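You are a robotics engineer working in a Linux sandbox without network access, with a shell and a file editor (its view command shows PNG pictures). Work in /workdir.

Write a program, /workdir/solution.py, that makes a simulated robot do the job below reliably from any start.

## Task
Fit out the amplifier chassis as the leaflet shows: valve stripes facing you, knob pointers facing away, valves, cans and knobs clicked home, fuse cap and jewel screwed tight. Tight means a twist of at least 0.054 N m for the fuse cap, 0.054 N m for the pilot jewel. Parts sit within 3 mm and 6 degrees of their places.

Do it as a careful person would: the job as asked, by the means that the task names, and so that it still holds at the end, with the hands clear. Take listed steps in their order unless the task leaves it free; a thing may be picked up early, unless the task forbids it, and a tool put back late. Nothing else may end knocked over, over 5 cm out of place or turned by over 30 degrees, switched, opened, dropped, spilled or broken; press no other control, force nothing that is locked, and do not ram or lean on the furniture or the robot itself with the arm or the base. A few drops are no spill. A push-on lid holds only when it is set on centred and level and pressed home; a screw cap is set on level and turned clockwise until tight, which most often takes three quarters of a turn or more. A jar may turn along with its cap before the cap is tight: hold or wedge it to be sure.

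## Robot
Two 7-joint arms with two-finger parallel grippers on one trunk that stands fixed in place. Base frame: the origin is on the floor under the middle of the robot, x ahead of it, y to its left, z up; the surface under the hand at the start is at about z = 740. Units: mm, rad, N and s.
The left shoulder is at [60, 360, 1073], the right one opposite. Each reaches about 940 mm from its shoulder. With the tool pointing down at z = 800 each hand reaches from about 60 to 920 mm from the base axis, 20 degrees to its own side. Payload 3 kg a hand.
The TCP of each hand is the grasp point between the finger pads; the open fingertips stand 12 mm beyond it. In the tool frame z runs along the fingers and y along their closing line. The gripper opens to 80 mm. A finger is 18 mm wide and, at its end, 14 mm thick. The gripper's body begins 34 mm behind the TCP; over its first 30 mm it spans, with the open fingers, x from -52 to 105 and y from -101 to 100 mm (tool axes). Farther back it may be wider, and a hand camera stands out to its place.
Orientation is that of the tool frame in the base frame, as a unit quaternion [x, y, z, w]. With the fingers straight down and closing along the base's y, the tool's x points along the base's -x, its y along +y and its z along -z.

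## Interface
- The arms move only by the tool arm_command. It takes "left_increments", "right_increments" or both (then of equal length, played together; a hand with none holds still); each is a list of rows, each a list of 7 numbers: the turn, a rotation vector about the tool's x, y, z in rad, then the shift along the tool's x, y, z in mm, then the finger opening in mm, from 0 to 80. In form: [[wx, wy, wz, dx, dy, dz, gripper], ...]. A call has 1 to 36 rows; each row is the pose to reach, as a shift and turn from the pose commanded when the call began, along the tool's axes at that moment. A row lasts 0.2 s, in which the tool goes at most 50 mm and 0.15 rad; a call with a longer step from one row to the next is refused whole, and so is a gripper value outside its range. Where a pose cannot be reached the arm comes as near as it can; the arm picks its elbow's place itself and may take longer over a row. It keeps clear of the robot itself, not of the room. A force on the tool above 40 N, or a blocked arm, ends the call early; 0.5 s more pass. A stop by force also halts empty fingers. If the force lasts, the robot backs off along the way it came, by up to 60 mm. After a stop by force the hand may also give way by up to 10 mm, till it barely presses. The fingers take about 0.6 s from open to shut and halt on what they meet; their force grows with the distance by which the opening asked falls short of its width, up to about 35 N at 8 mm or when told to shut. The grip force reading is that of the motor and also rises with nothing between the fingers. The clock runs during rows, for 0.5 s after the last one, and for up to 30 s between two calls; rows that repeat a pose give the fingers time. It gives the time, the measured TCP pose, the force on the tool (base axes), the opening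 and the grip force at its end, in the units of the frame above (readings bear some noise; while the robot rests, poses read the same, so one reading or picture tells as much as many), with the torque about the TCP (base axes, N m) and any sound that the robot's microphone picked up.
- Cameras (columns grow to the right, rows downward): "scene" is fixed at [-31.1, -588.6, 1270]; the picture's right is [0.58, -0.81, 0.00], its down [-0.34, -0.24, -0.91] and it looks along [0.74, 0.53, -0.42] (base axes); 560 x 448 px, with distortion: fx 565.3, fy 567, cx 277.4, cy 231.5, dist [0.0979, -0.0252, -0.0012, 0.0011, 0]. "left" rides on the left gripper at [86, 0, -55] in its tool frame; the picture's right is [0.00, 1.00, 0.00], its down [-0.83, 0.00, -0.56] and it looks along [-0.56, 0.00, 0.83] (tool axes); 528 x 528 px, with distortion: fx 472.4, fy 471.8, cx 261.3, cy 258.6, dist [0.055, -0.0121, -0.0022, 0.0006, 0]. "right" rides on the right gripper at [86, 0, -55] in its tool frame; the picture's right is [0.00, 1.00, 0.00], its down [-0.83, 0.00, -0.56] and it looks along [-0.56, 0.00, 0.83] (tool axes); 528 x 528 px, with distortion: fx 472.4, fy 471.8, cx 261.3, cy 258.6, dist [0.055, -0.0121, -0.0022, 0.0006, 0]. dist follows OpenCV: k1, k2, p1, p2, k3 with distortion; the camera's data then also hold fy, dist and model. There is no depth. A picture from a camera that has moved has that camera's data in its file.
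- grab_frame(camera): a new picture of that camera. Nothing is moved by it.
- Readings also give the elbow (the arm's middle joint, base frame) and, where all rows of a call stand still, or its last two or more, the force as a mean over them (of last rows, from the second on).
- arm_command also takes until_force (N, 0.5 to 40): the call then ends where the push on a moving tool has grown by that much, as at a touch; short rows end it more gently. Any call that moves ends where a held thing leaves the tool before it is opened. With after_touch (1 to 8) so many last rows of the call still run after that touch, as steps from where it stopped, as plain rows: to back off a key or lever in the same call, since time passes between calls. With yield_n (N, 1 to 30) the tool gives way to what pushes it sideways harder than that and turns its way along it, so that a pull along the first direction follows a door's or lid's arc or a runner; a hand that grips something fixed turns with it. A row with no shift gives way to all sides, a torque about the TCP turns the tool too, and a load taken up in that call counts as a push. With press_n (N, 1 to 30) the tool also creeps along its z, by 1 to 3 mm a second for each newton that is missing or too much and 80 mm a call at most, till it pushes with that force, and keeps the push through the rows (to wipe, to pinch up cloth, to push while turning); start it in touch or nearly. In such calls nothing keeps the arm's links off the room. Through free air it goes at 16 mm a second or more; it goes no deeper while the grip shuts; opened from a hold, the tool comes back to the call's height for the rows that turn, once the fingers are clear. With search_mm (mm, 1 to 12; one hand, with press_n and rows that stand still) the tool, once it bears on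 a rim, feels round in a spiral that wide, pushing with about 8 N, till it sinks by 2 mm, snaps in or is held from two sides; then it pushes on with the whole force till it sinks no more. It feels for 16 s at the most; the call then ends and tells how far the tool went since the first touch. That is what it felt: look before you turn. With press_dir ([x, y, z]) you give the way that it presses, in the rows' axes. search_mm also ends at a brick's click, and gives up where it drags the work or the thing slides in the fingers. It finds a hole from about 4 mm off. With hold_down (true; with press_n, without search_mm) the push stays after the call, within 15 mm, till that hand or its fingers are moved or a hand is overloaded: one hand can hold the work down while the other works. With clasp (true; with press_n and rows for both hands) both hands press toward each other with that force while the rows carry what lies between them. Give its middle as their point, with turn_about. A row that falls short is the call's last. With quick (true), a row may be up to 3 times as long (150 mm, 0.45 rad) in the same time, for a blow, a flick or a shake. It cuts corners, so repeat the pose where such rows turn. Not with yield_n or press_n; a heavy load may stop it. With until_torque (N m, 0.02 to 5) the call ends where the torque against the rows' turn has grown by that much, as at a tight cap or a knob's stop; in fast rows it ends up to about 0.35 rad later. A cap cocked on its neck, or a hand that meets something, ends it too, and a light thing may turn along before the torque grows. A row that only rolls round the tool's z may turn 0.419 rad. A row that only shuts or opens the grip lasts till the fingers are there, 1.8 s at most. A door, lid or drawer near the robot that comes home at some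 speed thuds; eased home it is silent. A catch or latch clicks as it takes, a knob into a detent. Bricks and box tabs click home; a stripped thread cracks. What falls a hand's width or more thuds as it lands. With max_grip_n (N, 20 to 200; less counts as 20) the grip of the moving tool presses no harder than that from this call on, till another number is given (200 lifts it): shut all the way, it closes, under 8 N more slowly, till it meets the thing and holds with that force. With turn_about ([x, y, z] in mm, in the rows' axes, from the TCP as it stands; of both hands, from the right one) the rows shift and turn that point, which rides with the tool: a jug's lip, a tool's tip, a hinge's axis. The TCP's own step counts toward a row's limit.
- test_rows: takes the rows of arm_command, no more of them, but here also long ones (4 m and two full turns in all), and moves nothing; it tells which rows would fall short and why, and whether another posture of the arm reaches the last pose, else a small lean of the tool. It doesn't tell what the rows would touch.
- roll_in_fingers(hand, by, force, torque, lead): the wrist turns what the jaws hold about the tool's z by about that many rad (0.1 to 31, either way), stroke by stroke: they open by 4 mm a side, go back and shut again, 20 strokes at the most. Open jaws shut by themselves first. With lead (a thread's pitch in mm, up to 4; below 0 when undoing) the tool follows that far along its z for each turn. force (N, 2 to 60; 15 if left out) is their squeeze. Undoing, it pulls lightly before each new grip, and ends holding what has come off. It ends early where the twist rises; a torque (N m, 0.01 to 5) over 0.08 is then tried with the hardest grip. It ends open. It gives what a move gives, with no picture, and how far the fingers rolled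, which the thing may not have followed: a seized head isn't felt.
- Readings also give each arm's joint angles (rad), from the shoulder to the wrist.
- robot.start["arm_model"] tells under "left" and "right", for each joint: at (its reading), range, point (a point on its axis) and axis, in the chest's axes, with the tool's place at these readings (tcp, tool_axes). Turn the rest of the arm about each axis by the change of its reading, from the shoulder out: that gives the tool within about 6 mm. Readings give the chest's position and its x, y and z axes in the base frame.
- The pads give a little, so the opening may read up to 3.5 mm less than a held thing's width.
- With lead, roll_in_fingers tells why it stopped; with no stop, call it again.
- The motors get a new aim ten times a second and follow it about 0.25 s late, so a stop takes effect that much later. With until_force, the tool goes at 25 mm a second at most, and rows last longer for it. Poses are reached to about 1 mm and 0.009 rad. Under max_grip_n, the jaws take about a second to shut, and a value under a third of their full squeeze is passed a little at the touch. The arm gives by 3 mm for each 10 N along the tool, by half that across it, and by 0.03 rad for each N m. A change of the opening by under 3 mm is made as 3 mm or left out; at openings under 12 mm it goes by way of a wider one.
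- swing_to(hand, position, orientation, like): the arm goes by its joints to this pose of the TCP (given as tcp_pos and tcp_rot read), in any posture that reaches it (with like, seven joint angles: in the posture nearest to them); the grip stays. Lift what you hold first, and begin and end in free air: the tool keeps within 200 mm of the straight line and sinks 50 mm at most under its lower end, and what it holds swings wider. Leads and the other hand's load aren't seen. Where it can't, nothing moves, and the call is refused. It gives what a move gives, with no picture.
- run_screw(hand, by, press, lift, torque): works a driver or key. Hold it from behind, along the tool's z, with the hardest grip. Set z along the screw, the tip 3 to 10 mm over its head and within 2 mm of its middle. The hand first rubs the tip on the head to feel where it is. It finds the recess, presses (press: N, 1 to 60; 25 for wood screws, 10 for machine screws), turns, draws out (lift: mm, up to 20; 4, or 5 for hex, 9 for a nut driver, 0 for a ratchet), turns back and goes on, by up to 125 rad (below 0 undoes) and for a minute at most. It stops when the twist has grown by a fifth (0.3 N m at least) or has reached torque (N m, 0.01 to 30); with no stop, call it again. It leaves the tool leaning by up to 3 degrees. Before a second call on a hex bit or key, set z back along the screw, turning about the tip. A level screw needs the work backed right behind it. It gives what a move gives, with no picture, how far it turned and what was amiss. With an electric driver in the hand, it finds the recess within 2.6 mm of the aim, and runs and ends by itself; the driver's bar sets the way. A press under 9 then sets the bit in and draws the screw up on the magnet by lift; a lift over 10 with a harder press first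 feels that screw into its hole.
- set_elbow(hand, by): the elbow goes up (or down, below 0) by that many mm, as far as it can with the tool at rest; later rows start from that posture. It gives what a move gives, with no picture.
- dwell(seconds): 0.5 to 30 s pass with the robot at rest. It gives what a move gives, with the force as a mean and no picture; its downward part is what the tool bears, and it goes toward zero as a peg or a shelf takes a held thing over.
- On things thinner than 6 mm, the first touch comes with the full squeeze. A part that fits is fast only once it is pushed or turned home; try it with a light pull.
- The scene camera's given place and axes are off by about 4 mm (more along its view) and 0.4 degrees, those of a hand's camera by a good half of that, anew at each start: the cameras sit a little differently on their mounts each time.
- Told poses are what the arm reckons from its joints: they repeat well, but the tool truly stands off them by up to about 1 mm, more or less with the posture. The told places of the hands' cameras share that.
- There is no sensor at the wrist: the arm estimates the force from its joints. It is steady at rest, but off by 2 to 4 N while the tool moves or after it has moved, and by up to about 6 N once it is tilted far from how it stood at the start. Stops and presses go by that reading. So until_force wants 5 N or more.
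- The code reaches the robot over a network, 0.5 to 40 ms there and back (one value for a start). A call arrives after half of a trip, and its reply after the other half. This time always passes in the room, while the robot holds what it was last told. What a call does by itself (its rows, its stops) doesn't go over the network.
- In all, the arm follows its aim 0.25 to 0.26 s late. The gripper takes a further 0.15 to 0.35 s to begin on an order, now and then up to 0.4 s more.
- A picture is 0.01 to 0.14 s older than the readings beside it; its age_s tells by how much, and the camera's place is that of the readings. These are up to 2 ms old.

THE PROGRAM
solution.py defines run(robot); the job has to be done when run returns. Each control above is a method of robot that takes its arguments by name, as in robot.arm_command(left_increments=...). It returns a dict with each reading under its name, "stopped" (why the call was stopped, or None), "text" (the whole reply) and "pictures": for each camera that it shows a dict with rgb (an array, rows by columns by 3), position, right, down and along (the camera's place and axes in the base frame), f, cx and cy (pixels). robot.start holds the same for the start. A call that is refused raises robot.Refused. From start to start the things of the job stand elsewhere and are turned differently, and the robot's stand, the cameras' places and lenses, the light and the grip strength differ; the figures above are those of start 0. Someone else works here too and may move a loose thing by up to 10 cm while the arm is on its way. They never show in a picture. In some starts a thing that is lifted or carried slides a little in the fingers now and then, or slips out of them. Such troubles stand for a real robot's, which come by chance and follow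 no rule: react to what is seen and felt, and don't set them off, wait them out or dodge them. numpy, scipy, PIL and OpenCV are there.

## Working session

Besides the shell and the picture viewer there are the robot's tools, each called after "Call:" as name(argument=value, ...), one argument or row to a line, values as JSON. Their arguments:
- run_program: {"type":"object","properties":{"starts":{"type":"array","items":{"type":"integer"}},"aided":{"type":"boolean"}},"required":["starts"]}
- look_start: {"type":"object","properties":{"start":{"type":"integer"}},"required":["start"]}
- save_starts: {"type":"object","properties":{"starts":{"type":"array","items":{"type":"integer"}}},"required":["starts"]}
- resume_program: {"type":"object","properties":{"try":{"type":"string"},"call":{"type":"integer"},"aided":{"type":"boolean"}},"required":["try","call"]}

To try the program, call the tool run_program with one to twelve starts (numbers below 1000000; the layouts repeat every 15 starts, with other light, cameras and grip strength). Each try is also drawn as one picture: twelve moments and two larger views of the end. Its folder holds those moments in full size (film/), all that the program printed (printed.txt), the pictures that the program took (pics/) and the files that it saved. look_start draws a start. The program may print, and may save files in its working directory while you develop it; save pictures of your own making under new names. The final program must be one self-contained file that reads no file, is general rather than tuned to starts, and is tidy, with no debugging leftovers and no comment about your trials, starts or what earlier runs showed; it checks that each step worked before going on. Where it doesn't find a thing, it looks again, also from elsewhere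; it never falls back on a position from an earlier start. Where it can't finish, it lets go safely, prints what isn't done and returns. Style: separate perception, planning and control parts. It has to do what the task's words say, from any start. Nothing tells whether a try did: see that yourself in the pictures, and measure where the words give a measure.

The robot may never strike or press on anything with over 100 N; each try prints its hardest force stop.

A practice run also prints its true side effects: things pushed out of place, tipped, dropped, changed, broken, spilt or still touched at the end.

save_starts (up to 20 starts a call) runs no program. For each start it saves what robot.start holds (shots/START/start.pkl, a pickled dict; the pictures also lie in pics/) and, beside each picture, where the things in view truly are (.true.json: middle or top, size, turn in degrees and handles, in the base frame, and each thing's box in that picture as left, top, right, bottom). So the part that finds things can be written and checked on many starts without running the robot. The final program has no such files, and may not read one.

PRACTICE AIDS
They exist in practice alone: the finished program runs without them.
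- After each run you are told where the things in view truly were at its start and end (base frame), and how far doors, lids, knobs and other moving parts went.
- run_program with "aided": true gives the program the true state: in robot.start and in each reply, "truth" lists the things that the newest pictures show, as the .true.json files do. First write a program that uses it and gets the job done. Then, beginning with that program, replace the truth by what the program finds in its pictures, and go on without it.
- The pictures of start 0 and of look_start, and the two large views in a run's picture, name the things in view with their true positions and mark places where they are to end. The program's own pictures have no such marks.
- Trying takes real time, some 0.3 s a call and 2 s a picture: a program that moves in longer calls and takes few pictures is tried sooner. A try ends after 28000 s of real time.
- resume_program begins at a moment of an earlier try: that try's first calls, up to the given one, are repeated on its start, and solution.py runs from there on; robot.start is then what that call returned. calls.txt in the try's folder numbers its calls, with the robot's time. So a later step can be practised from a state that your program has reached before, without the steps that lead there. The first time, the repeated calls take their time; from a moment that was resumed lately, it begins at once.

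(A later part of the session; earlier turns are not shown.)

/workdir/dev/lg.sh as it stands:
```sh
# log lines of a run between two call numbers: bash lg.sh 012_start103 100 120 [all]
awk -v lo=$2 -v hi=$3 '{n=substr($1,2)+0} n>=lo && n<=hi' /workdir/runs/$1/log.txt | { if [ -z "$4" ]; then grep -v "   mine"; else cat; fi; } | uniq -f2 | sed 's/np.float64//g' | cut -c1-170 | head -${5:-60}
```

View /workdir/tmp/m.png

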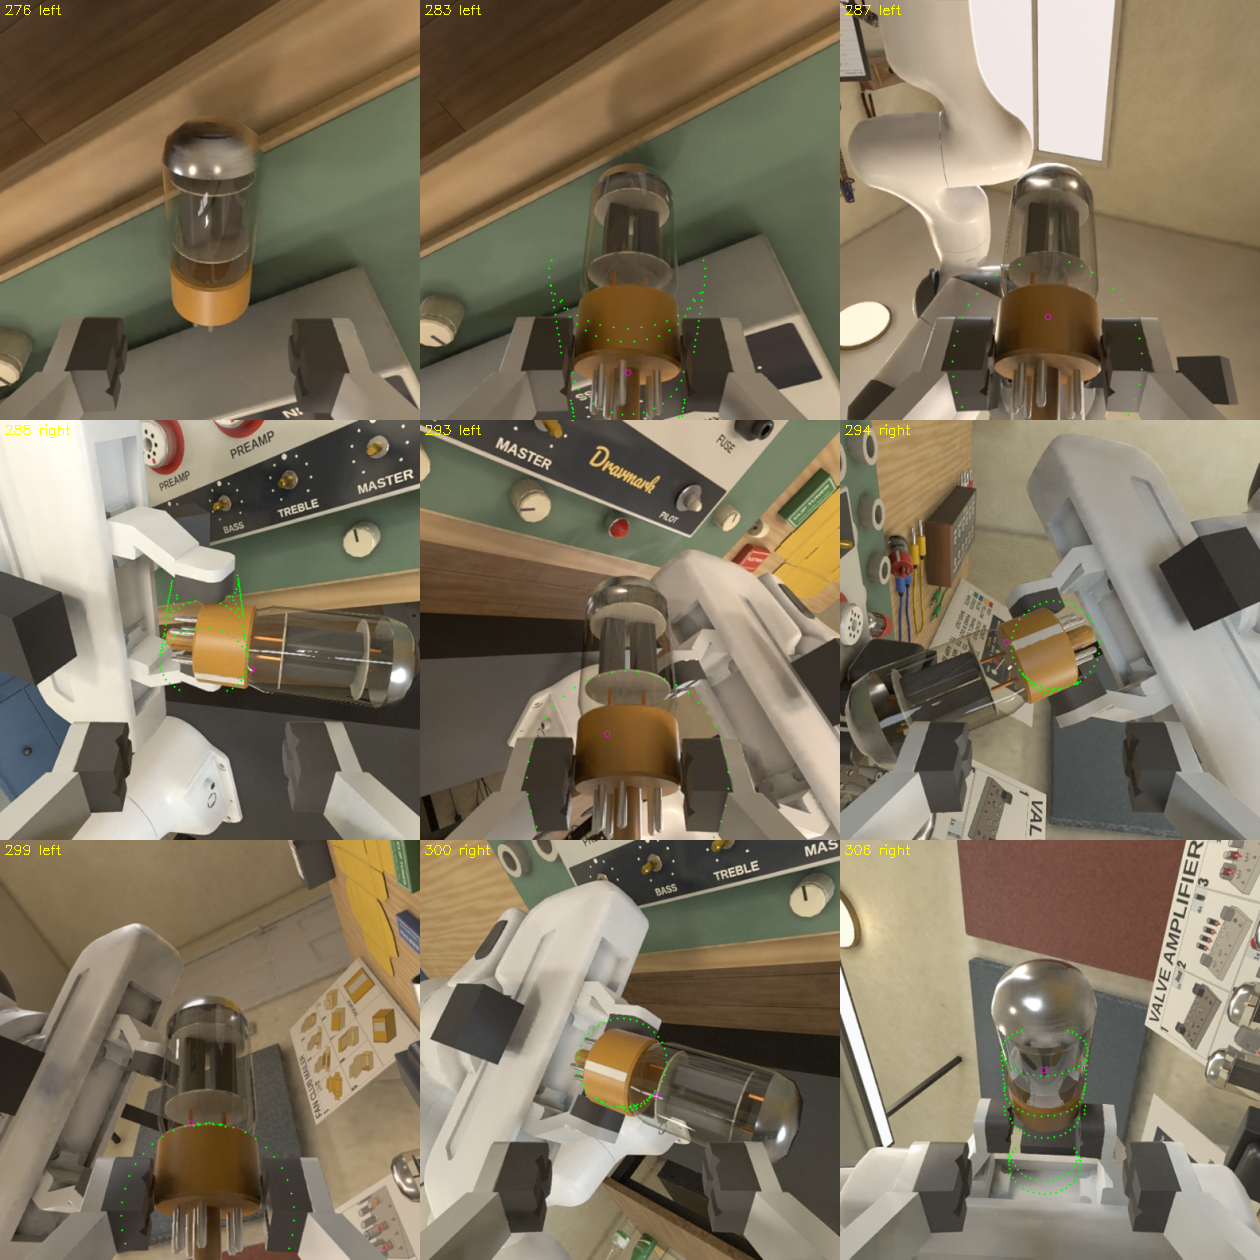

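```bash
cd /workdir/dev; cat src/20_model.py src/34_find.py
```

```text
# =============================================================================
# The hand, the chassis and the parts
# =============================================================================

PAD_MIDDLE = 3.0        # along the tool's z, from the TCP
WIDE_OPEN = 80.0
FLIP = turn(X, 180)
CAMERA = frame_along((-0.562, 0, 0.827), Y, (86, 0, -55))
HAND_BODY = [
    Solid.box((-20, -102, -105), (20, 102, -34)),
    Solid.box((-52, -16, -76), (-30, 16, -40)),
    Solid(shift(93, 0, -63) @ turn(Y, -34), (13, 13, 13)),
    Solid(shift(53, 0, -79) @ turn(Y, -23), (32, 5, 5)),
    Solid.box((-24, -96, -150), (24, 96, -105)),
    Solid.rod(45, -260, -112),
]
HAND_POINTS = np.concatenate([bunched(s.surface(12 if i < 4 else 30)) for i, s in enumerate(HAND_BODY)])


def fingers(opening):
    """The solids of both fingers, in the tool frame."""
    half = opening / 2
    steps = ((9, 0, 15, -7, 12), (10, 8, 21, -17, -7), (10, 8, 23, -22, -17), (11, 6, 25.5, -34, -22))
    return [Solid.box((-x, side * (half + inner), top), (x, side * (half + outer), tip))
            for side in (-1, 1) for x, inner, outer, top, tip in steps]


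# The chassis frame has its origin in the middle of the deck; x points away from the user, y to the left.
MAT_LEVEL, TABLE_LEVEL = -53.0, -65.0
TABLE_HEIGHT = 740.0
SOCKET_TOP, DECK_PRINT = 14.0, -1.2
POWER_SOCKETS = [(62, 84), (62, 28), (62, -28), (62, -84)]
PREAMP_SOCKETS = [(-10, 140), (-10, 60)]
RECTIFIER_SOCKET = (-10, -56)
SOCKETS = POWER_SOCKETS + PREAMP_SOCKETS + [RECTIFIER_SOCKET]
SHAFTS = [(-72, 155), (-72, 97), (-72, 39), (-72, -19)]
FUSE_HOLDER, LAMP = (-10, -150), (-72, -150)
RINGS = [(114, 255), (42, 255), (-30, 255), (-102, 255), (42, 327), (-30, 327), (-102, 327)]
FUSE_STAND = (31, -245)
TABLE_EDGE = -203.0
TABLE = Solid.box((TABLE_EDGE, -1500, -110), (600, 1500, TABLE_LEVEL))
MAT = Solid.box((-172, -380, TABLE_LEVEL), (358, 380, MAT_LEVEL))
CHASSIS = [Solid.box((-102, -195, MAT_LEVEL), (98, 195, DECK_PRINT))] + [
    Solid.box((x0, side * y0, 0), (x1, side * y1, top))
    for side in (-1, 1) for x0, x1, y0, y1, top in ((46, 77, 123, 187, 65), (33, 91, 130, 180, 55))]
LEAFLET = Solid(shift(156, 0, MAT_LEVEL) @ turn(Y, 27) @ shift(40, 0, 150), (40, 209, 152))
STANDS = [Solid.rod(17.5, MAT_LEVEL, -37, *ring) for ring in RINGS] + [Solid.rod(8, MAT_LEVEL, -41, *FUSE_STAND)]
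FITTINGS = ([Solid.rod(17, 0, SOCKET_TOP, *socket) for socket in SOCKETS]
            + [Solid.rod(3, 0, 14, *shaft) for shaft in SHAFTS]
            + [Solid.rod(10, 0, 18, *FUSE_HOLDER), Solid.rod(10, 0, 16, *LAMP)])
FIXTURES = [TABLE, MAT, LEAFLET, *CHASSIS, *STANDS, *FITTINGS]
SUPPORTS = [TABLE, MAT, CHASSIS[0]]


def ground_level(points):
    """The height of the table, the mat or the deck under some points."""
    levels = [np.where(np.all(abs(points - origin(s.pose))[..., :2] < s.half[:2], -1), origin(s.pose)[2] + s.half[2], TABLE_LEVEL)
              for s in SUPPORTS]
    return np.max(levels, 0)


@dataclass(eq=False)
class Kind:
    """The shape of a part: turned round its z axis, with its bottom at the origin and its mark on +x."""
    name: str
    length: float
    width: float
    body: list          # solids that it takes up
    opaque: list        # solids that hide its own edges
    sides: list         # (radius, height, radius, height, weight) of the lines of its outline
    rims: list          # (radius, height, weight, style) of its circular edges
    paint: list         # (radius, lowest, highest, colour, radius of the outline, weight) of its coloured bands
    crown: float        # the height at which it is held from above
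    waists: tuple       # the heights at which it may be held from the side
    family: str = "small"

    def __post_init__(self):
        self.points = bunched(np.concatenate([solid.surface(6) for solid in self.body]))
        self.middle = Z * self.length / 2
        self.profile = np.array([(s.half[0], origin(s.pose)[2] + height) for s in self.body
                                 for height in np.linspace(-s.half[2], s.half[2], int(s.half[2] / 2.5) + 2)])

    def lowest_line(self, poses):
        """Points along the underside of the part."""
        down = unit(axis(poses) * axis(poses)[..., 2:] - Z)
        return (origin(poses)[..., None, :] + self.profile[:, 1:] * axis(poses)[..., None, :]
                + self.profile[:, :1] * down[..., None, :])


STEP, BRIGHT_LINE, DARK_LINE = 0, 1, -1
BASE_RADIUS, BASE_BOTTOM, BASE_TOP = 15.82, 14.9, 33.6


def valve(name, size, glass, colour):
    shoulder, mica = size - 11.1, glass - 1.8
    return Kind(
        name, size, 2 * max(glass, BASE_RADIUS),
        body=[Solid.rod(10, 0, BASE_BOTTOM), Solid.rod(BASE_RADIUS, BASE_BOTTOM, BASE_TOP),
              Solid.rod(glass, BASE_TOP, size - 6), Solid.rod(glass - 5, size - 6, size)],
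        opaque=[Solid.rod(BASE_RADIUS - 0.4, BASE_BOTTOM + 0.3, BASE_TOP - 0.3), Solid.rod(7, 45, size - 17),
                Solid.rod(mica - 1, 45.5, 46.5), Solid.rod(mica - 1, size - 18, size - 17), Solid.rod(8, 3, BASE_BOTTOM),
                Solid.rod(glass - 2, shoulder + 0.5, size - 5), Solid.rod(glass - 0.4, shoulder + 0.2, shoulder + 1)],
        sides=[(BASE_RADIUS, BASE_BOTTOM, BASE_RADIUS, BASE_TOP, 2.0), (glass, 40, glass, shoulder, 0.4),
               (glass - 0.2, shoulder, glass - 3.4, size - 4.5, 0.4), (glass - 3.4, size - 4.5, 6, size - 1, 0.4)],
        rims=[(BASE_RADIUS, BASE_BOTTOM, 1.5, STEP), (BASE_RADIUS, BASE_TOP, 0.8, STEP), (glass, shoulder, 0.8, STEP),
              (mica, 46.5, 0.8, BRIGHT_LINE), (mica, size - 17.3, 0.8, BRIGHT_LINE)],
        paint=[(BASE_RADIUS, BASE_BOTTOM, BASE_TOP, colour, BASE_RADIUS, 2.0), (glass - 3, 46, size - 3, "grey", glass, 1.0),
               (6, 2, 11, "grey", 10, 0.0)],
        crown=size - (19 if size > 80 else 15), waists=(24, 18, 31, *np.arange(38.0, size - 10, 7)), family="valve")


def drum(name, size, radius, colour, crown, waists, chamfer=0.0, rims=(), family="small"):
    top = size - chamfer
    return Kind(name, size, 2 * radius, body=[Solid.rod(radius, 0, size)],
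                opaque=[Solid.rod(radius - 0.3, 0.2, top - 0.2), Solid.rod(radius - chamfer - 0.3, 0.2, size - 0.2)],
                sides=[(radius, 0, radius, top, 1.0)],
                rims=[(radius, 0, 1.0, STEP), (radius - 0.7 * chamfer, size, 1.0, STEP), *rims],
                paint=[(radius, 0, size, colour, radius, 1.0)], crown=crown, waists=waists, family=family)


POWER = valve("power valve", 106.0, 16.4, "dark")
RECTIFIER = valve("rectifier valve", 90.0, 16.4, "orange")
PREAMP = valve("preamp valve", 78.0, 14.35, "red")
CAN = drum("screening can", 84.6, 20.55, "grey", 68.0, (14, 7, 24, 34, 42.5, 51, 61, 71, 78), 0.3,
           [(20.55, 82.3, 0.8, DARK_LINE), (18.45, 0, 1.0, STEP), (6.8, 84.6, 1.5, STEP)], family="can")
KNOB = drum("pointer knob", 18.0, 11.15, "bright", 13.0, (9, 12, 6), 1.0, [(11.15, 14.0, 0.6, DARK_LINE), (3.3, 0, 2.0, STEP)])
CAP = drum("fuse cap", 25.0, 10.15, "dark", 23.0, (12.5, 17), 0.8, [(10.15, 21.0, 0.6, DARK_LINE), (7.1, 0, 2.0, STEP)])
FUSE = drum("mains fuse", 32.0, 3.0, "slim", 30.0, (6, 26), 0.0, [(3.0, 6.0, 2.0, STEP), (3.0, 26.0, 2.0, STEP)], family="fuse")
JEWEL = Kind("pilot jewel", 20.0, 19.7, body=[Solid.rod(9.9, 0, 12), Solid.rod(8, 12, 20)],
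             opaque=[Solid.rod(9.5, 0.2, 11.6), Solid.rod(7, 11, 16), Solid.rod(3.6, 16, 19.8)],
             sides=[(9.85, 0, 9.85, 12, 1.0), (8.9, 12, 7.5, 16.3, 1.0), (7.5, 16.3, 3.8, 20, 1.0)],
             rims=[(9.85, 0, 0.7, STEP), (6.8, 0, 1.0, STEP), (8.9, 12, 1.0, STEP), (3.8, 20, 0.5, STEP)],
             paint=[(8, 12, 19, "red", 8.5, 1.0), (9.8, 0, 12, "grey", 9.8, 0.3)], crown=12.0, waists=(7, 10))
KINDS = [POWER, RECTIFIER, PREAMP, CAN, FUSE, JEWEL, CAP, KNOB]


MARKED = (POWER, RECTIFIER, PREAMP, KNOB)


CLICKED, DROPPED, SCREWED = "clicked", "dropped", "screwed"


@dataclass(eq=False)
class Seat:
    """Where a part is to end, and how it gets home."""
    kind: Kind
    pose: np.ndarray
    fastening: str
    entry: float        # how far above its end the part first meets the chassis
    catch: float        # how far above its end it comes to rest, at most, once it has found its way in
    play: float         # how far off centre it still finds its way in

    def __str__(self):
        return f"{self.kind.name} at ({origin(self.pose)[0]:.0f}, {origin(self.pose)[1]:.0f})"


FACING_USER = turn(Z, 180)
THREAD_PITCH, THREAD_TURN = 1.5, 720
VALVES = [(POWER, POWER_SOCKETS), (RECTIFIER, [RECTIFIER_SOCKET]), (PREAMP, PREAMP_SOCKETS)]
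SEATS = ([Seat(kind, shift(x, y) @ FACING_USER, CLICKED, 14, 12.3, 1.3) for kind, sockets in VALVES for x, y in sockets]
         + [Seat(CAN, shift(x, y), CLICKED, 78, 12, 1.3) for x, y in PREAMP_SOCKETS]
         + [Seat(FUSE, shift(*FUSE_HOLDER, -1), DROPPED, 19, 10, 0.7), Seat(JEWEL, shift(*LAMP, 3), SCREWED, 13, 6, 1.2),
            Seat(CAP, shift(*FUSE_HOLDER, 10.5), SCREWED, 21, 6, 1.2)]
         + [Seat(KNOB, shift(x, y, 1), CLICKED, 13, 10, 1.2) for x, y in SHAFTS])


# =============================================================================
# Perception: finding loose parts
# =============================================================================

# Middles and spreads of tones, measured from the tone of the mat.
COLOURS = {
    "mat": ((-0.1, 0.0, 0.0), (0.6, 0.045, 0.05)),
    "wood": ((0.25, 0.38, 0.19), (0.45, 0.05, 0.06)),
    "floor": ((-0.7, 0.39, 0.05), (0.6, 0.055, 0.1)),
    "grey": ((0.1, 0.215, -0.09), (0.9, 0.05, 0.09)),
    "orange": ((0.2, 0.53, 0.68), (0.4, 0.07, 0.17)),
    "red": ((-0.2, 1.3, 0.03), (0.5, 0.3, 0.17)),
}


def measure_mat_tone(views):
    """The tone that one camera gives to the mat."""
    points = np.stack(grid(np.arange(-165, 150, 6), np.arange(-375, 376, 6), [MAT_LEVEL]), -1)
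    tones = np.concatenate([lookup(view.tones, view.project(points[view.shows(points, CHASSIS)])) for view in views])
    green = tones[tones[:, 1] < np.percentile(tones[:, 1], 20) + 0.08]
    return np.median(green, 0)


class Colours:
    """How strongly each pixel of a view speaks for (1) or against (-1) each colour of a part."""

    def __init__(self, view):
        self.view = view
        tones = view.tones - view.mat_tone.astype(np.float32)
        on_mat = length(tones[..., 1:]) < 0.05
        if on_mat.mean() > 0.03:
            tones[..., 0] -= np.clip(np.percentile(tones[on_mat, 0], 60), -0.4, 0.4)
        likely = {name: np.exp(-0.5 * np.sum(((tones - np.float32(middle)) / np.float32(spread)) ** 2, 2))
                  for name, (middle, spread) in COLOURS.items()}
        self.mat, self.wood = likely["mat"], likely["wood"] + likely["floor"]
        self.open = cv2.copyMakeBorder((~view.covered_by(view.hands, 4))[2:-2, 2:-2].astype(np.float32), 2, 2, 2, 2, cv2.BORDER_CONSTANT)
        plain = view.covered_by([LEAFLET, *STANDS, *view.fixed], 2)
        self.known = plain | (self.open == 0)
        found = {name: likely[name] / (likely[name] + self.mat + self.wood + 0.02) for name in ("grey", "orange", "red")}
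        found["dark"] = found["grey"] * np.clip((0.3 - tones[..., 0]) / 0.3, 0, 1)
        found["bright"] = found["grey"] * np.clip((tones[..., 0] - 0.0) / 0.35, 0, 1)
        pixel_area = (length(view.eye - MAT_LEVEL * Z - view.eye * [1, 1, 0]) / axis(view.pose)[2] / view.focal[0]) ** 2
        for name in ("orange", "red"):
            labels = ndimage.label(blur(found[name], 2.0) > 0.4)[0]
            found[name][(np.bincount(labels.ravel())[labels] * pixel_area > 1800) & (labels > 0)] = 0
        self.evidence = {}
        for name, share in found.items():
            evidence = blur(2 * share - 1, 1.2)
            self.evidence[name] = self.open * np.where(plain & (name not in ("orange", "red")), np.minimum(evidence, 0), evidence)
        disc = cv2.getStructuringElement(cv2.MORPH_ELLIPSE, (int(np.clip(13 / np.sqrt(pixel_area), 5, 61)) | 1,) * 2)
        broad = cv2.dilate(cv2.morphologyEx(np.uint8(self.evidence["grey"] > 0), cv2.MORPH_OPEN, disc), np.ones((7, 7))) > 0
        self.evidence["slim"] = np.where(broad, np.minimum(self.evidence["grey"], 0), self.evidence["grey"])

    def explain(self, solids):
        """Pixels of a part that has been recognised speak for no other."""
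        covered = self.view.covered_by(solids, 1)
        self.known |= self.view.covered_by(solids, 4)
        for evidence in self.evidence.values():
            evidence[covered] = np.minimum(evidence[covered], -0.2)


def silhouette(kind, poses, eye):
    """Patches of points on and just round a part, for a stack of poses: (colour, points, weights)."""
    along, sight = axis(poses), unit(eye - apply(poses, kind.middle))
    side = unit(np.cross(along, sight) + 1e-6)
    front = np.cross(side, along)
    cosine, sine = np.sum(along * sight, 1)[:, None], np.sum(front * sight, 1)[:, None]
    facing, margin = np.where(cosine > 0, 1.0, -1.0), 2.5
    sky = 0.5 * np.arctan2(side[:, 2:], front[:, 2:] + 0.1)    # shiny flanks that face down mirror the ground

    def points(heights, across, forward):
        heights, across, forward = np.broadcast_arrays(heights, across, forward + 0 * sine)
        return (origin(poses)[:, None] + heights[..., None] * along[:, None] + across[..., None] * side[:, None]
                + forward[..., None] * front[:, None])

    patches, arc = [], np.radians([-42, -14, 14, 42])
    for radius, low, high, colour, outer, weight in kind.paint:
        stations = np.linspace(low + 2, high - 2, int((high - low) / 14) + 2)
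        area = 50 * outer * (0.3 + 0.7 * sine)
        heights, angles = grid(stations, arc)
        patches.append((colour, points(heights, radius * np.sin(angles + sky), radius * np.cos(angles + sky)), weight * area))
        heights, signs = grid(stations, [-1, 1])
        patches.append((colour, points(heights, signs * (outer + margin), 0.0), -0.45 * area))
    for sign, band in ((1, max(kind.paint, key=lambda b: b[2])), (-1, min(kind.paint, key=lambda b: b[1]))):
        radius, low, high, colour, outer, weight = band
        end, disc = (high if sign > 0 else low), circle(0.7 * radius, np.arange(30, 360, 60))
        patches.append((colour, points(end, disc[:, 0], disc[:, 1]), (60 if sign > 0 and kind is not CAN else 20) * outer * weight * np.maximum(sign * cosine, 0)))
        beyond, reach = (kind.length if sign > 0 else 0) + sign * margin * sine, outer + margin * abs(cosine)
        rim = points(beyond, reach * np.sin(1.3 * arc), -sign * facing * reach * np.cos(1.3 * arc))
        patches.append((colour, rim, -14 * outer + 0 * sine))
    return patches


def colour_score(kind, poses, colours):
    """How well the colours of the views agree with each pose (-1 to 1), and how many views show it."""
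    total, seen = np.zeros(len(poses)), np.zeros(len(poses))
    for colour in colours:
        view = colour.view
        near = np.all(abs(view.project(apply(poses, kind.middle)) - view.centre) < view.centre + 20, 1)
        if not near.any():
            continue
        agree = shown = whole = 0
        for name, points, weight in silhouette(kind, poses[near], view.eye):
            pixels, weight = view.project(points), weight[:, 0]
            agree = agree + weight * lookup(colour.evidence[name], pixels).mean(1)
            shown = shown + abs(weight) * lookup(colour.open, pixels).mean(1)
            whole = whole + abs(weight)
        clear = ~np.any([solid.blocks(view.eye, apply(poses[near], kind.middle) + 8 * Z) for solid in CHASSIS], 0)
        total[near] += clear * agree / whole
        seen[near] += clear * shown / whole
    return total / (seen + 0.25), seen


def support_gaps(kind, poses):
    """How far each half of a part floats above (or sinks into) what it could lie on."""
    gaps = np.min([solid.distance(kind.lowest_line(poses)) for solid in SUPPORTS], 0)
    upper = kind.profile[:, 1] > kind.length / 2
    return np.stack([gaps[..., ~upper].min(-1), gaps[..., upper].min(-1)], -1)


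def set_on_ground(kind, poses):
    points = kind.lowest_line(poses)
    return shift(z=(ground_level(points) - points[..., 2]).max(-1)) @ poses


def colour_peaks(kind, colours, most):
    """Places where the views show a patch of the colour of a part's first band, if it lies and if it stands."""
    radius, low, high, name = kind.paint[0][:4]
    found = []
    for colour in colours:
        under = shift(*(colour.view.eye + axis(colour.view.pose) * (MAT_LEVEL - colour.view.eye[2]) / axis(colour.view.pose)[2]))
        patch, _, points = colour.view.plan_view(colour.evidence[name], shift(z=radius) @ under, 260, 2.0)
        size = min(radius, high - low) / 2.0
        inner = blur(patch, 0.5 * size)
        merit = inner - 0.5 * blur(patch, 1.5 * size)
        crest = sum(merit == cv2.dilate(merit, np.ones(window)) for window in ((1, 5), (5, 1)))
        peaks = (crest >= (1 if high - low > 30 or name == "dark" else 2)) & (inner > 0.0)
        peaks &= (points[..., 0] > TABLE_EDGE - 50) & (points[..., 0] < 300) & (abs(points[..., 1]) < 600)
        rays = points[peaks] - colour.view.eye
        levels = ground_level(points[peaks])[:, None] + [radius, (low + high) / 2]
        found += list(zip(merit[peaks], colour.view.eye + rays[:, None] * ((levels - colour.view.eye[2]) / rays[:, 2:])[..., None]))
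    left, places = np.reshape([place for _, place in sorted(found, key=lambda peak: -peak[0])], (-1, 2, 3)), []
    while len(left) and len(places) < most:
        places.append(left[0])
        left = left[length(left[:, 0] - left[0, 0]) > min(9, 1.5 * radius)]
    return np.reshape(places, (-1, 2, 3))


def first_guesses(kind, colours):
    """Poses of a part lying, leaning or standing at the peaks of its colour."""
    places = colour_peaks(kind, colours, 120 if kind in (POWER, CAN) else 40)
    tilts = {"small": (90, 42), "fuse": (90,)}.get(kind.family, (90, 77, 103))
    headings, tilts = grid(np.arange(0, 360, 30 if kind.family == "small" else 15), tilts)
    if kind.family != "valve":
        headings, tilts = np.r_[headings, 0], np.r_[tilts, 0]
    turned = turn(Z, headings) @ turn(Y, tilts) @ shift(z=-np.mean(kind.paint[0][1:3]))
    return set_on_ground(kind, (frame(np.eye(3), places[:, (tilts == 0).astype(int)]) @ turned).reshape(-1, 4, 4))


def holder_poses(kind):
    holders = {"valve": RINGS, "fuse": [FUSE_STAND]}.get(kind.family, [])
    return np.reshape([shift(x, y, MAT_LEVEL + (kind is not FUSE)) for x, y in holders], (-1, 4, 4))


def distinct(kind, poses, scores, most, apart):
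    """Indices of the best poses whose ends lie some way apart."""
    ends, chosen = apply(poses, np.array([0 * Z, kind.length * Z])), []
    for i in np.argsort(-scores):
        if not chosen or length(ends[chosen] - ends[i]).max(1).min() > apart:
            chosen.append(i)
            if len(chosen) == most:
                break
    return chosen


def stands(poses):
    """Whether a part stands on one of its ends."""
    return abs(axis(poses)[..., 2]) > 0.995


def on_its_head(poses):
    return axis(poses)[..., 2] < -0.995


def unsteadiness(kind, poses):
    """0 for a part that rests by itself, 1 if something unknown would have to prop it, more off the table."""
    propped = np.tanh(np.maximum(support_gaps(kind, poses).max(-1) - 1, 0) / 3) * ~stands(poses)
    return propped + np.clip((TABLE_EDGE - kind.length / 5 - apply(poses, kind.middle)[..., 0]) / 3, 0, 9)


def climb(kind, poses, colours):
    """Moves each pose, on the ground, to where the colours agree best with it."""
    along, across, swing, tip = grid(*[(0, -1, 1)] * 4)
    lever = np.degrees(2 / max(kind.length, 1.5 * kind.width))
    for size in (5, 3.5, 2.5, 1.5, 1):
        centred = frame_along(Z, axis(poses), apply(poses, kind.middle))[:, None]
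        may_lean = ~stands(poses)[:, None] & (kind is not FUSE)
        moves = shift(size * along, size * across) @ turn(Z, size * lever * swing) @ turn(Y, size * lever * tip * may_lean)
        moved = set_on_ground(kind, centred @ moves @ inverse(centred) @ poses[:, None])
        scores = colour_score(kind, moved.reshape(-1, 4, 4), colours)[0].reshape(len(poses), -1)
        scores -= 0.12 * unsteadiness(kind, moved)
        poses = moved[np.arange(len(poses)), scores.argmax(1)]
    return poses, scores.max(1)


def resting(kind, pose):
    """A prior: the part stays near a pose, and most likely touches what it lies on."""
    if stands(pose):
        return near_to(pose, kind, np.array([6.0, 6.0, 0.1]), 1.5 if kind.family == "valve" else 0.1)
    loose = near_to(pose, kind, np.array([6.0, 6.0, 4.0]), 12.0)
    firmness = 40 if kind is FUSE else 5
    return lambda poses: np.c_[loose(poses), firmness * np.tanh(support_gaps(kind, poses) / 2.5)]


def upended(kind, pose):
    return pose @ shift(z=kind.length) @ FLIP


@dataclass(eq=False)
class Sighting:
    kind: Kind
    pose: np.ndarray
    colour: float
    edges: float
    seen: float

    @property
    def score(self):
        usual = stands(self.pose) == (self.kind is not CAN) and not on_its_head(self.pose)
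        return 0.5 * self.colour + self.edges + 0.05 * usual - 0.06 * unsteadiness(self.kind, self.pose) - 0.15 * self.astray

    @property
    def astray(self):
        """For the fuse, which is easily imagined in any slim thing: how far it is from its stand (0 to 1)."""
        return min(length(origin(self.pose)[:2] - FUSE_STAND) / 250, 1) if self.kind is FUSE else 0


def best_views(views, point, most):
    views = [view for view in views if view.shows(point[None])[0]]
    return sorted(views, key=lambda view: length(view.eye - point))[:most]


def settle(kind, pose, colours):
    """Fits a part's edges, starting from a pose, and rates the result."""
    views = best_views([colour.view for colour in colours], apply(pose, kind.middle) + 8 * Z, 3)
    shifts = np.linspace(-1, 1, 15) * np.clip(kind.length / 9, 4, 8)
    swings = [0] if stands(pose) else np.linspace(-1, 1, 9) * np.clip(600 / kind.length, 7, 20)
    about = frame_along(Z, axis(pose), apply(pose, kind.middle))
    pose = search_edges(kind, pose, views, about, (shifts, shifts, [0], [0], [0], swings))
    pose, edges = fit_edges(kind, pose, views, resting(kind, pose))
    colour, seen = colour_score(kind, pose[None], colours)
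    return Sighting(kind, pose, colour[0], edges, seen[0])


def sight_kind(kind, colours, expected, count):
    """Candidates for the parts of one kind, starting also from the poses where some are expected."""
    poses = first_guesses(kind, colours)
    if len(poses):
        scores = colour_score(kind, poses, colours)[0] - 0.08 * unsteadiness(kind, poses)
        poses = poses[distinct(kind, poses, scores, 6 * count + 8, 12)]
        poses, scores = climb(kind, poses, colours)
        poses = [poses[i] for i in distinct(kind, poses, scores, 3 * count + 3, 8) if scores[i] > 0.12]
    poses = [*poses, *expected]
    if kind.family == "small":
        poses = [*poses, *[set_on_ground(kind, shift(*apply(pose, kind.middle))) for pose in poses if not stands(pose)]]
    poses = [*poses, *[upended(kind, pose) for pose in poses if kind in (POWER, CAN) or kind in (KNOB, CAP) and stands(pose)]]
    held = holder_poses(kind)
    held = held[colour_score(kind, held, colours)[0] > -0.1] if len(held) else held
    return [settle(kind, pose, colours) for pose in [*poses, *held]]


def overlap(a, b):
    """How deep two parts would reach into each other."""
    spine = apply(a.pose, np.linspace(0.15, 0.85, 7)[:, None] * Z * a.kind.length)
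    return a.kind.width / 2 - min(solid.at(b.pose).distance(spine).min() for solid in b.kind.body)


def find_parts(colours, counts, expected, thorough):
    """The best sightings that do not share their room, no more of each kind than there are.

    Large and plain ones are taken first.  A faint one counts where a part was expected, or in a thorough search."""
    def credible(sighting, floor):
        middle = apply(sighting.pose, sighting.kind.middle)
        awaited = any(part.kind is sighting.kind and length(part.middle - middle) < 15 for part in expected)
        return sighting.score > floor and (awaited or sighting.score > (0.66 if not thorough else 0.55 * (sighting.astray > 0.02)))

    chosen = []
    for kinds, floor in (([RECTIFIER, PREAMP, POWER, CAN], 0.52), ([JEWEL, KNOB, CAP], 0.52), (KINDS, 0.33)):
        wanted = counts if thorough or floor > 0.5 else {kind: sum(part.kind is kind for part in expected) for kind in kinds}
        missing = {kind: wanted[kind] - sum(c.kind is kind for c in chosen) for kind in kinds}
        sightings = [sighting for kind, count in missing.items() if count > 0
                     for sighting in sight_kind(kind, colours, [p.pose for p in expected if p.kind is kind], count)]
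        ALL.extend(sightings)  #D
        for sighting in sorted(sightings, key=lambda s: -s.score):
            if (credible(sighting, floor) and missing[sighting.kind] > 0
                    and all(max(overlap(sighting, c), overlap(c, sighting)) < 11 for c in chosen)):
                chosen.append(sighting)
                missing[sighting.kind] -= 1
                for colour in colours:
                    colour.explain([solid.at(sighting.pose) for solid in sighting.kind.body])
    return chosen
ALL=[]  #D
```

```bash
cd /workdir/dev; cat src/30_view.py; cat debug.py; cat state.py; cat t_inhand.py
```

```text
# =============================================================================
# Perception: pictures and the chassis
# =============================================================================

def lookup(image, pixels):
    """Bilinear samples of an image at pixels (any shape by 2)."""
    flat = np.nan_to_num(pixels.reshape(-1, 2)).astype(np.float32)
    padded = np.pad(flat, ((0, -len(flat) % 512 + 512), (0, 0))).reshape(-1, 512, 2)
    values = cv2.remap(image, padded, None, cv2.INTER_LINEAR, borderMode=cv2.BORDER_REPLICATE)
    return values.reshape((-1,) + image.shape[2:])[:len(flat)].reshape(pixels.shape[:-1] + image.shape[2:])


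def blur(image, sigma):
    return cv2.GaussianBlur(image, (0, 0), sigma)


class View:
    """A picture, the pose of the hand that took it, and the solids that may hide things in it."""

    def __init__(self, picture, tool, mount, hands=(), fixed=(), mat_tone=None):
        self.rgb = picture["rgb"].astype(np.float32)
        self.grey = np.log(self.rgb.mean(2) + 8)
        self.focal = np.array([picture["f"], picture["fy"]], float)
        self.centre = np.array([picture["cx"], picture["cy"]], float)
        self.lens = np.array(picture["dist"], float)
        self.tool, self.mount, self.hands, self.fixed = tool, mount, list(hands), list(fixed)
        self.smoothed, self.mat_tone = {}, mat_tone

    def smooth(self, sigma):
        sigma = round(sigma * 2) / 2
        if sigma not in self.smoothed:
            self.smoothed[sigma] = blur(self.rgb, sigma)
        return self.smoothed[sigma]

    @property
    def pose(self):
        return self.tool @ self.mount

    @property
    def eye(self):
        return origin(self.pose)

    def project(self, points, pose=None):
        pose = self.pose if pose is None else pose
        local = (points - origin(pose)) @ pose[:3, :3]
        x, y = np.clip(np.moveaxis(local[..., :2] / np.maximum(local[..., 2:], 1e-3), -1, 0), -1, 1)
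        k1, k2, p1, p2, k3 = self.lens
        r2 = x * x + y * y
        radial = 1 + r2 * (k1 + r2 * (k2 + r2 * k3))
        bent = [x * radial + 2 * p1 * x * y + p2 * (r2 + 2 * x * x), y * radial + p1 * (r2 + 2 * y * y) + 2 * p2 * x * y]
        return np.stack(bent, -1) * self.focal + self.centre

    def shows(self, points, others=()):
        """Which points lie inside the picture and behind none of the solids."""
        pixels = self.project(points)
        shown = np.all((pixels > 3) & (pixels < np.array(self.grey.shape[::-1]) - 4), -1)
        for solid in [*self.hands, *self.fixed, *others]:
            shown &= ~solid.blocks(self.eye, points)
        return shown

    def covered_by(self, solids, grow=0):
        """A mask of the pixels on which the solids lie."""
        mask = np.zeros(self.grey.shape, np.uint8)
        for solid in solids:
            points = solid.surface(max(solid.half.max() / 10, 4))
            points = points[(points - self.eye) @ axis(self.pose) > 15]
            if len(points) > 2:
                cv2.fillConvexPoly(mask, cv2.convexHull(np.round(self.project(points)).astype(np.int32)), 1)
        return cv2.dilate(mask, np.ones((2 * grow + 1,) * 2)) > 0

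    @cached_property
    def tones(self):
        """For each pixel: log brightness, red against green, and green against blue."""
        red, green, blue = np.moveaxis(np.log(self.smooth(1.0) + 4), 2, 0)
        return np.stack([(red + green + blue) / 3, red - green, green - blue], 2)

    def plan_view(self, image, pose, half, step):
        """The image as it lies on a square of a pose's xy plane: rows along x, columns along y."""
        ticks = np.arange(-half, half + step / 2, step)
        points = apply(pose, np.stack(grid(ticks, ticks, [0]), -1)).reshape(len(ticks), len(ticks), 3)
        return lookup(image, self.project(points)), ticks, points


def circle(radius, degrees):
    angles = np.radians(degrees)
    return radius * np.stack([np.cos(angles), np.sin(angles), 0 * angles], -1)


@dataclass
class Landmark:
    """A ring of dots on the chassis: the pin holes of a socket or the dial round a shaft."""
    centre: np.ndarray
    dots: np.ndarray
    dot_radius: float
    sign: int

    def response(self, patch, step):
        """How well the ring fits round each pixel of a plan view of the grey image."""
        size = self.dot_radius / step
        spots = self.sign * (blur(patch, 0.6 * size) - blur(patch, 1.4 * size))
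        each = np.sort([ndimage.shift(spots, -dot[:2] / step, order=1) for dot in self.dots], 0)
        return each.mean(0), each[1]


PIN_HOLES = circle(8.75, np.arange(22.5, 360, 45))
DIAL_DOTS = circle(15.0, np.arange(-135, 136, 33.75))
LANDMARKS = ([Landmark(np.array([x, y, SOCKET_TOP]), PIN_HOLES, 1.6, -1) for x, y in SOCKETS]
             + [Landmark(np.array([x, y, DECK_PRINT]), DIAL_DOTS, 1.0, 1) for x, y in SHAFTS])


def find_chassis(view, around):
    """The rough pose of the chassis from the pattern of its sockets, or None."""
    step, socket = 1.0, LANDMARKS[0]
    plane = shift(around[0], around[1], TABLE_HEIGHT - TABLE_LEVEL + SOCKET_TOP)
    patch, ticks, points = view.plan_view(view.grey, plane, 300, step)
    holes = blur(patch, 7 / step) - blur(patch, 2.5 / step)
    pins = blur(patch, 1.4 * socket.dot_radius / step) - blur(patch, 0.6 * socket.dot_radius / step)
    ring = np.mean([ndimage.shift(pins, dot[:2] / step, order=1) for dot in circle(8.75, np.arange(0, 360, 15))], 0)
    likely = np.clip(np.minimum(holes / 0.25, ring / 0.025), 0, 1) * view.shows(points)
    likely = blur(cv2.dilate(likely.astype(np.float32), np.ones((5, 5))), 1.0)
    best_score, best = 0, None
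    for yaw in np.arange(-24, 24.1, 1.0):
        spots = apply(turn(Z, yaw), np.c_[SOCKETS, np.zeros(len(SOCKETS))])
        score = sum(np.roll(likely, -np.round(spot[:2] / step).astype(int), (0, 1)) for spot in spots)
        if score.max() > best_score:
            row, column = np.unravel_index(score.argmax(), score.shape)
            best_score, best = score.max(), plane @ shift(ticks[row], ticks[column], -SOCKET_TOP) @ turn(Z, yaw)
    return best if best_score > 4.2 else None


def sight_landmarks(view, chassis, search, others=()):
    """Landmarks seen within some mm of where they are expected: chassis points and their pixels."""
    step, found = 0.33, []
    for mark in LANDMARKS:
        place = chassis @ shift(*mark.centre)
        if view.shows(apply(place, mark.dots * 1.15), others).sum() < len(mark.dots):
            continue
        patch, ticks, _ = view.plan_view(view.grey, place, length(mark.dots[0]) + search + 4, step)
        mean, weakest = mark.response(patch, step)
        inside = np.maximum.outer(abs(ticks), abs(ticks)) <= search
        peak = np.array(np.unravel_index(np.argmax(np.where(inside, mean + weakest, -np.inf)), mean.shape))
        peak += np.array(np.unravel_index(mean[peak[0] - 1:peak[0] + 2, peak[1] - 1:peak[1] + 2].argmax(), (3, 3))) - 1
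        if weakest[tuple(peak)] < max(0.02, 0.35 * mean[tuple(peak)]):
            continue
        lines = (mean[peak[0] - 1:peak[0] + 2, peak[1]], mean[peak[0], peak[1] - 1:peak[1] + 2])
        fine = [np.clip((a - c) / (2 * min(a - 2 * b + c, -1e-9)), -1, 1) for a, b, c in lines]
        found.append(np.r_[mark.centre, view.project(apply(place, np.r_[ticks[peak] + np.array(fine) * step, 0]))])
    found = np.reshape(found, (-1, 5))
    return found[:, :3], found[:, 3:]


def calibrate(views, chassis):
    """The camera's true place on the hand, and the chassis as this arm reckons it."""
    sightings = [(view, *sight_landmarks(view, chassis, 7)) for view in views]
    sightings = [s for s in sightings if len(s[1]) >= 4]
    if len(sightings) < 3:
        return None

    def unpack(x):
        return CAMERA @ nudge(x[:6]), chassis @ nudge([*x[6:9], 0, 0, x[9]])

    def misfit(x):
        mount, placed = unpack(x)
        errors = [view.project(apply(placed, points), view.tool @ mount) - pixels for view, points, pixels in sightings]
        return np.r_[np.concatenate(errors).ravel(), x[:3] / 2.5, x[3:6] / 0.25]

    fit = least_squares(misfit, np.zeros(10), loss="soft_l1")
    return unpack(fit.x) if np.median(abs(fit.fun)) < 1.0 else None

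# ---------------------------------------------------------------- development only
import builtins as _b, pickle as _pk, time as _time, traceback as _tb
np.set_printoptions(precision=1,suppress=True,linewidth=200)
_logf=None
def print(*a,**k):
    global _logf
    if _logf is None: _logf=open('log.txt','w')
    _b.print('[%d %.0f]'%(_Rec.n,_Rec.clock),*a,**k,file=_logf,flush=True)
class _Rec:
    n=0; clock=0; truth=None
    def __init__(s,r):
        s._r=r; s.start=r.start; s.Refused=r.Refused; s.f=open('rec.pkl','wb'); s._put('start',{},r.start)
    def _put(s,name,kw,r):
        d={k:v for k,v in r.items() if k!='pictures'}
        d['pictures']={c:{k:v for k,v in p.items() if k!='rgb'} for c,p in (r.get('pictures') or {}).items()}
        _pk.dump((name,kw,d),s.f); s.f.flush()
        if r.get('truth'): _Rec.truth=r['truth']
        _Rec.clock=r.get('clock',_Rec.clock)
    def __getattr__(s,name):
        def call(**kw):
            try: r=getattr(s._r,name)(**kw)
            except s._r.Refused as e:
                print('REFUSED',name,e); _pk.dump((name,kw,{'refused':str(e)}),s.f); raise
            _Rec.n+=1; s._put(name,kw,r)
            ex=[l for l in r['text'].split('\n') if l and not l.startswith(('left_','right_','chest','clock','left joints','right joints','taken','every row','stops so far')) and 'changed by as much' not in l]
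            if ex: print('   >>',name,[e[:160] for e in ex])
            return r
        return call
def GRIP(grip):
    g=inverse(grip); a=-axis(g); pitch=angle_between(a,Z); cam=g[:3,0]
    return 's%.0f p%.0f r%.0f'%(apply(g,Z*3)[2],pitch*np.sign(-g[2,0]+1e-6),np.degrees(np.arctan2(-g[0,1],g[1,1]))%360-180)
def TRUTH(bench,part):
    a=bench.arms[0] if not bench.arms[1].part else bench.arms[1]
    mine='%s %s ax %s mk %s%.0f'%(part.kind.name.split()[0],part.middle,np.round(axis(part.pose),2).tolist(),'' if part.marked else '?',heading(part.pose))
    T=[t for t in (_Rec.truth or []) if t['name']==part.kind.name]
    if not T: print('   mine',mine); return
    t=min(T,key=lambda t:length(apply(a.base,np.array(t['centre'],float))-part.middle))
    print('   mine',mine,'| err',part.middle-apply(a.base,np.array(t['centre'],float)),'true yaw',t['yaw'],'tilt',t['tilt'],'my tilt %.0f'%angle_between(axis(part.pose),Z))
def SHOW(bench):
    for a in bench.arms: print(a.side,'chassis',origin(inverse(a.base)),'mount',origin(a.mount))
    print('loose',[(p.kind.name.split()[0][:4]+p.kind.name.split()[-1][0],*p.middle[:2].astype(int).tolist()) for p in bench.scene.loose])
def GIVE_UP(job,seat): print('GAVE UP',seat); _b.print('GAVE UP',seat)
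LIMIT=2800; ONLY=None
def OVERTIME(): return _Rec.clock>LIMIT
def SKIP(seat): return ONLY is not None and SEATS.index(seat) not in ONLY
_view=Bench.view
def _logged_view(self,arm):
    v=_view(self,arm)
    _pk.dump(('view',{},dict(refused=1,side=arm.side,tool=v.tool,mount=v.mount,base=arm.base,opening=arm.opening,mat_tone=arm.mat_tone,other=(self.other(arm).pose,self.other(arm).opening),n=_Rec.n,
        held=[(a.side,a.part.kind.name,a.part.grip,a.pose) for a in self.arms if a.part],loose=[(p.kind.name,p.pose) for p in self.scene.loose] if self.scene else [],
        fitted=[SEATS.index(s) for s in self.scene.fitted] if self.scene else [])),arm.robot.f)
    return v
Bench.view=_logged_view
_run=run
def run(robot):
    t=_time.time()
    try: _run(_Rec(robot))
    except Exception:
        print(_tb.format_exc()); _b.print(_tb.format_exc()[-600:])
    import resource; print('real %.0f cpu %.0f peak MB %d'%(_time.time()-t,_time.process_time(),resource.getrusage(resource.RUSAGE_SELF).ru_maxrss//1024))
from rv import *
import types
def state(run,n):
    """arms and scene as at the last view at or before call n"""
    R=records('/workdir/runs/'+run); r=types.SimpleNamespace(start=R[0][2]); b=Bench(r); S=run_shots(run); k=0; last=None
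    for name,kw,d in R[1:]:
        if 'refused' in d: continue
        k+=1
        if name=='arm_command':
            last=d
            for a in b.arms:
                if a.side+'_increments' in kw: a.jaws=kw[a.side+'_increments'][-1][6]
        if k==n: break
    s=S[max(m for m in S if m<=n)]
    for a in b.arms:
        own=S[max(m for m in S if m<=max(n,60) and S[m].side==a.side)]
        a.reading=last; a.reckon_from(inverse(own.base)); a.mount=own.mount; a.mat_tone=own.mat_tone
        for side,name,grip,pose in s.held:
            if side==a.side: a.part=Part(KN[name],a.pose@grip,grip,True)
    b.scene=Scene(); b.scene.loose=[Part(KN[k],p) for k,p in s.loose]; b.scene.fitted={SEATS[i]:Part(SEATS[i].kind,SEATS[i].pose) for i in s.fitted}
    return b
def oname(s):
    if isinstance(s,Footprint): return 'clut%d'%(s.top-TABLE_LEVEL)
    for n,l in (('table',[TABLE]),('mat',[MAT]),('leaf',[LEAFLET]),('chas',CHASSIS),('ring',STANDS),('fit',FITTINGS),('beyond',Scene.BEYOND)):
        if any(s is x for x in l): return n
    return 'solid%s'%origin(s.pose).round().tolist()
# in-hand single-view fits against truth: t_inhand.py VARIANT RUNS…
from rv import *
import lib,sys,pickle,time
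variant=sys.argv[1]
exec(open('t_inhand_variants.py').read(),lib.__dict__)
fit=getattr(lib,variant)
rows=[]
for run in sys.argv[2:]:
  for d in sorted(glob.glob(f'/workdir/runs/{run}*')):
    S=run_shots(d)
    for n,s in S.items():
        if not s.held or s.held[0][0]!=s.side or (n+1 in S and S[n+1].side!=s.side): continue
        k=KN[s.held[0][1]]; g=s.held[0][2]; tool=s.held[0][3]
        t=s.true(k.name,apply(tool@g,k.middle))
        if t is None or length(t['c']-apply(tool@g,k.middle))>20: continue
        t0=time.process_time(); grip,a=fit(k,tool,g,[s.view()]); t0=time.process_time()-t0
        e=apply(tool@grip,k.middle)-t['c']
        rows.append((d[-3:],n,k.name,is_final(k,inverse(g)),a,e,t0,angle_between(axis(tool@grip),Z)-t['tilt']))
    run_shots.cache_clear()
pickle.dump(rows,open(f'/workdir/tmp/inhand_{variant}.pkl','wb'))
```

```bash
cd /workdir/dev; export OMP_NUM_THREADS=1; bash lg.sh 019_start133 345 535 | grep -v visits | cut -c1-150; rm -f ../tmp/m.png; python3 rv.py 320 4 019_start133 316 319 320 326 327 331 337 347
```

```text
[346 678] elbow right rise 11 off [-0.94, -0.11, 0.93, -0.03, 0.22, 0.19, -0.13] moved [0.67, 0.0]
[348 683] elbow right rise 20 off [-0.0, -0.0, 0.0, 0.0, 0.0, -0.0, -0.0] moved [0.83, 0.26]
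[349 683] grip left 1 agree 0.43 moved [ 0.8  1.  -8.9] 7.8 deg s62 p-8 r25
[354 693] grip left 2 agree 0.38 moved [ 0.7 -0.3  3.2] 5.4 deg s65 p-3 r-147
[360 708] grip left 2 agree 0.40 moved [-3.4 -0.6  1.3] 1.4 deg s66 p-1 r-122
[366 724] grip left 2 agree 0.36 moved [ 3.3  0.2 -1.8] 0.7 deg s65 p-1 r144
[370 739] grip left 2 agree 0.41 moved [ 1.1  0.1 -1.2] 0.4 deg s63 p-1 r-105
[374 750] grip left 2 agree 0.40 moved [-1.2 -0.1 -0.6] 1.6 deg s63 p1 r-124
[378 761] grip left 2 agree 0.39 moved [ 0.7 -0.  -0.2] 0.4 deg s63 p1 r-174
[383 777] take right rectifier valve opening 30.9
[388 786] grip right 1 agree 0.44 moved [ 7.9  0.1 -2.5] 1.1 deg s32 p91 r0
[392 792] grip right 2 agree 0.41 moved [-0.1 -0.1  4.5] 11.2 deg s32 p102 r-179
[396 798] grip right 2 agree 0.42 moved [0.4 0.1 2. ] 6.0 deg s31 p108 r-179
[402 814] grip right 2 agree 0.32 moved [-0.9  0.1 -1.6] 5.8 deg s31 p103 r91
[402 814] rectifier valve at (-10, -56): the rectifier valve cannot be made out in the right hand
[408 832] grip right 2 agree 0.33 moved [ 0.3  0.  -0.9] 1.0 deg s31 p102 r91
[416 850] rectifier valve at (-10, -56): the left hand met something on its way to the rectifier valve
[420 852] grip right 2 agree 0.37 moved [ 2.4 -0.1 -4.5] 9.6 deg s34 p92 r91
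[424 861] grip right 2 agree 0.35 moved [-1.4 -0.1 -0.6] 2.2 deg s33 p90 r45
[428 867] grip right 2 agree 0.37 moved [ 1.5  0.1 -0.3] 0.1 deg s34 p90 r30
[432 876] grip right 2 agree 0.33 moved [-2.4 -0.   0.3] 2.0 deg s32 p88 r44
[437 889] take left rectifier valve opening 30.6
[442 896] grip left 1 agree 0.46 moved [ 3.  -0.2  2.5] 5.1 deg s74 p5 r25
[444 900] grip left 1 agree 0.39 moved [-4.   0.   4.9] 0.7 deg s79 p6 r12
[444 900] rectifier valve at (-10, -56): the rectifier valve has slid in the fingers
[449 910] grip left 2 agree 0.37 moved [ 3.1 -0.1 -2.3] 1.4 deg s77 p4 r-180
[455 934] grip left 2 agree 0.40 moved [-1.   0.1  4.3] 0.4 deg s81 p4 r89
[461 949] grip left 2 agree 0.43 moved [-1.1 -0.  -1.7] 0.7 deg s79 p5 r23
[465 955] grip left 2 agree 0.40 moved [-0.1  0.   0.7] 1.0 deg s80 p4 r36
[470 967] take right rectifier valve opening 30.6
[475 975] grip right 1 agree 0.39 moved [-0.2  1.1  4.6] 2.2 deg s24 p91 r0
[479 981] grip right 2 agree 0.37 moved [ 2.1 -1.1 -0.7] 7.1 deg s25 p98 r-177
[483 988] grip right 2 agree 0.34 moved [-0.3 -0.   1.3] 1.5 deg s25 p100 r153
[487 994] grip right 2 agree 0.37 moved [-1.3  0.1 -3.1] 5.6 deg s24 p94 r142
[491 1004] take left rectifier valve opening 30.9
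[496 1011] grip left 1 agree 0.41 moved [-2.1  1.1  4.9] 3.2 deg s76 p-3 r0
[500 1016] grip left 2 agree 0.41 moved [-0.4 -0.2 -4.6] 4.6 deg s71 p3 r-178Traceback (most recent call last):
  File "/workdir/dev/rv.py", line 38, in <module>
    s=S[int(a)]; v=s.view(); k=p=None
      ~^^^^^^^^
KeyError: 347
```

View /workdir/tmp/m.png

```text
The path /workdir/tmp/m.png does not exist. Please provide a valid path.
```

```bash
cd /workdir/dev; export OMP_NUM_THREADS=1; rm -f ../tmp/m.png; python3 rv.py 320 4 019_start133 316 319 320 349 353 354 388 391 392 442 448 449
```

```text
(no output)
```

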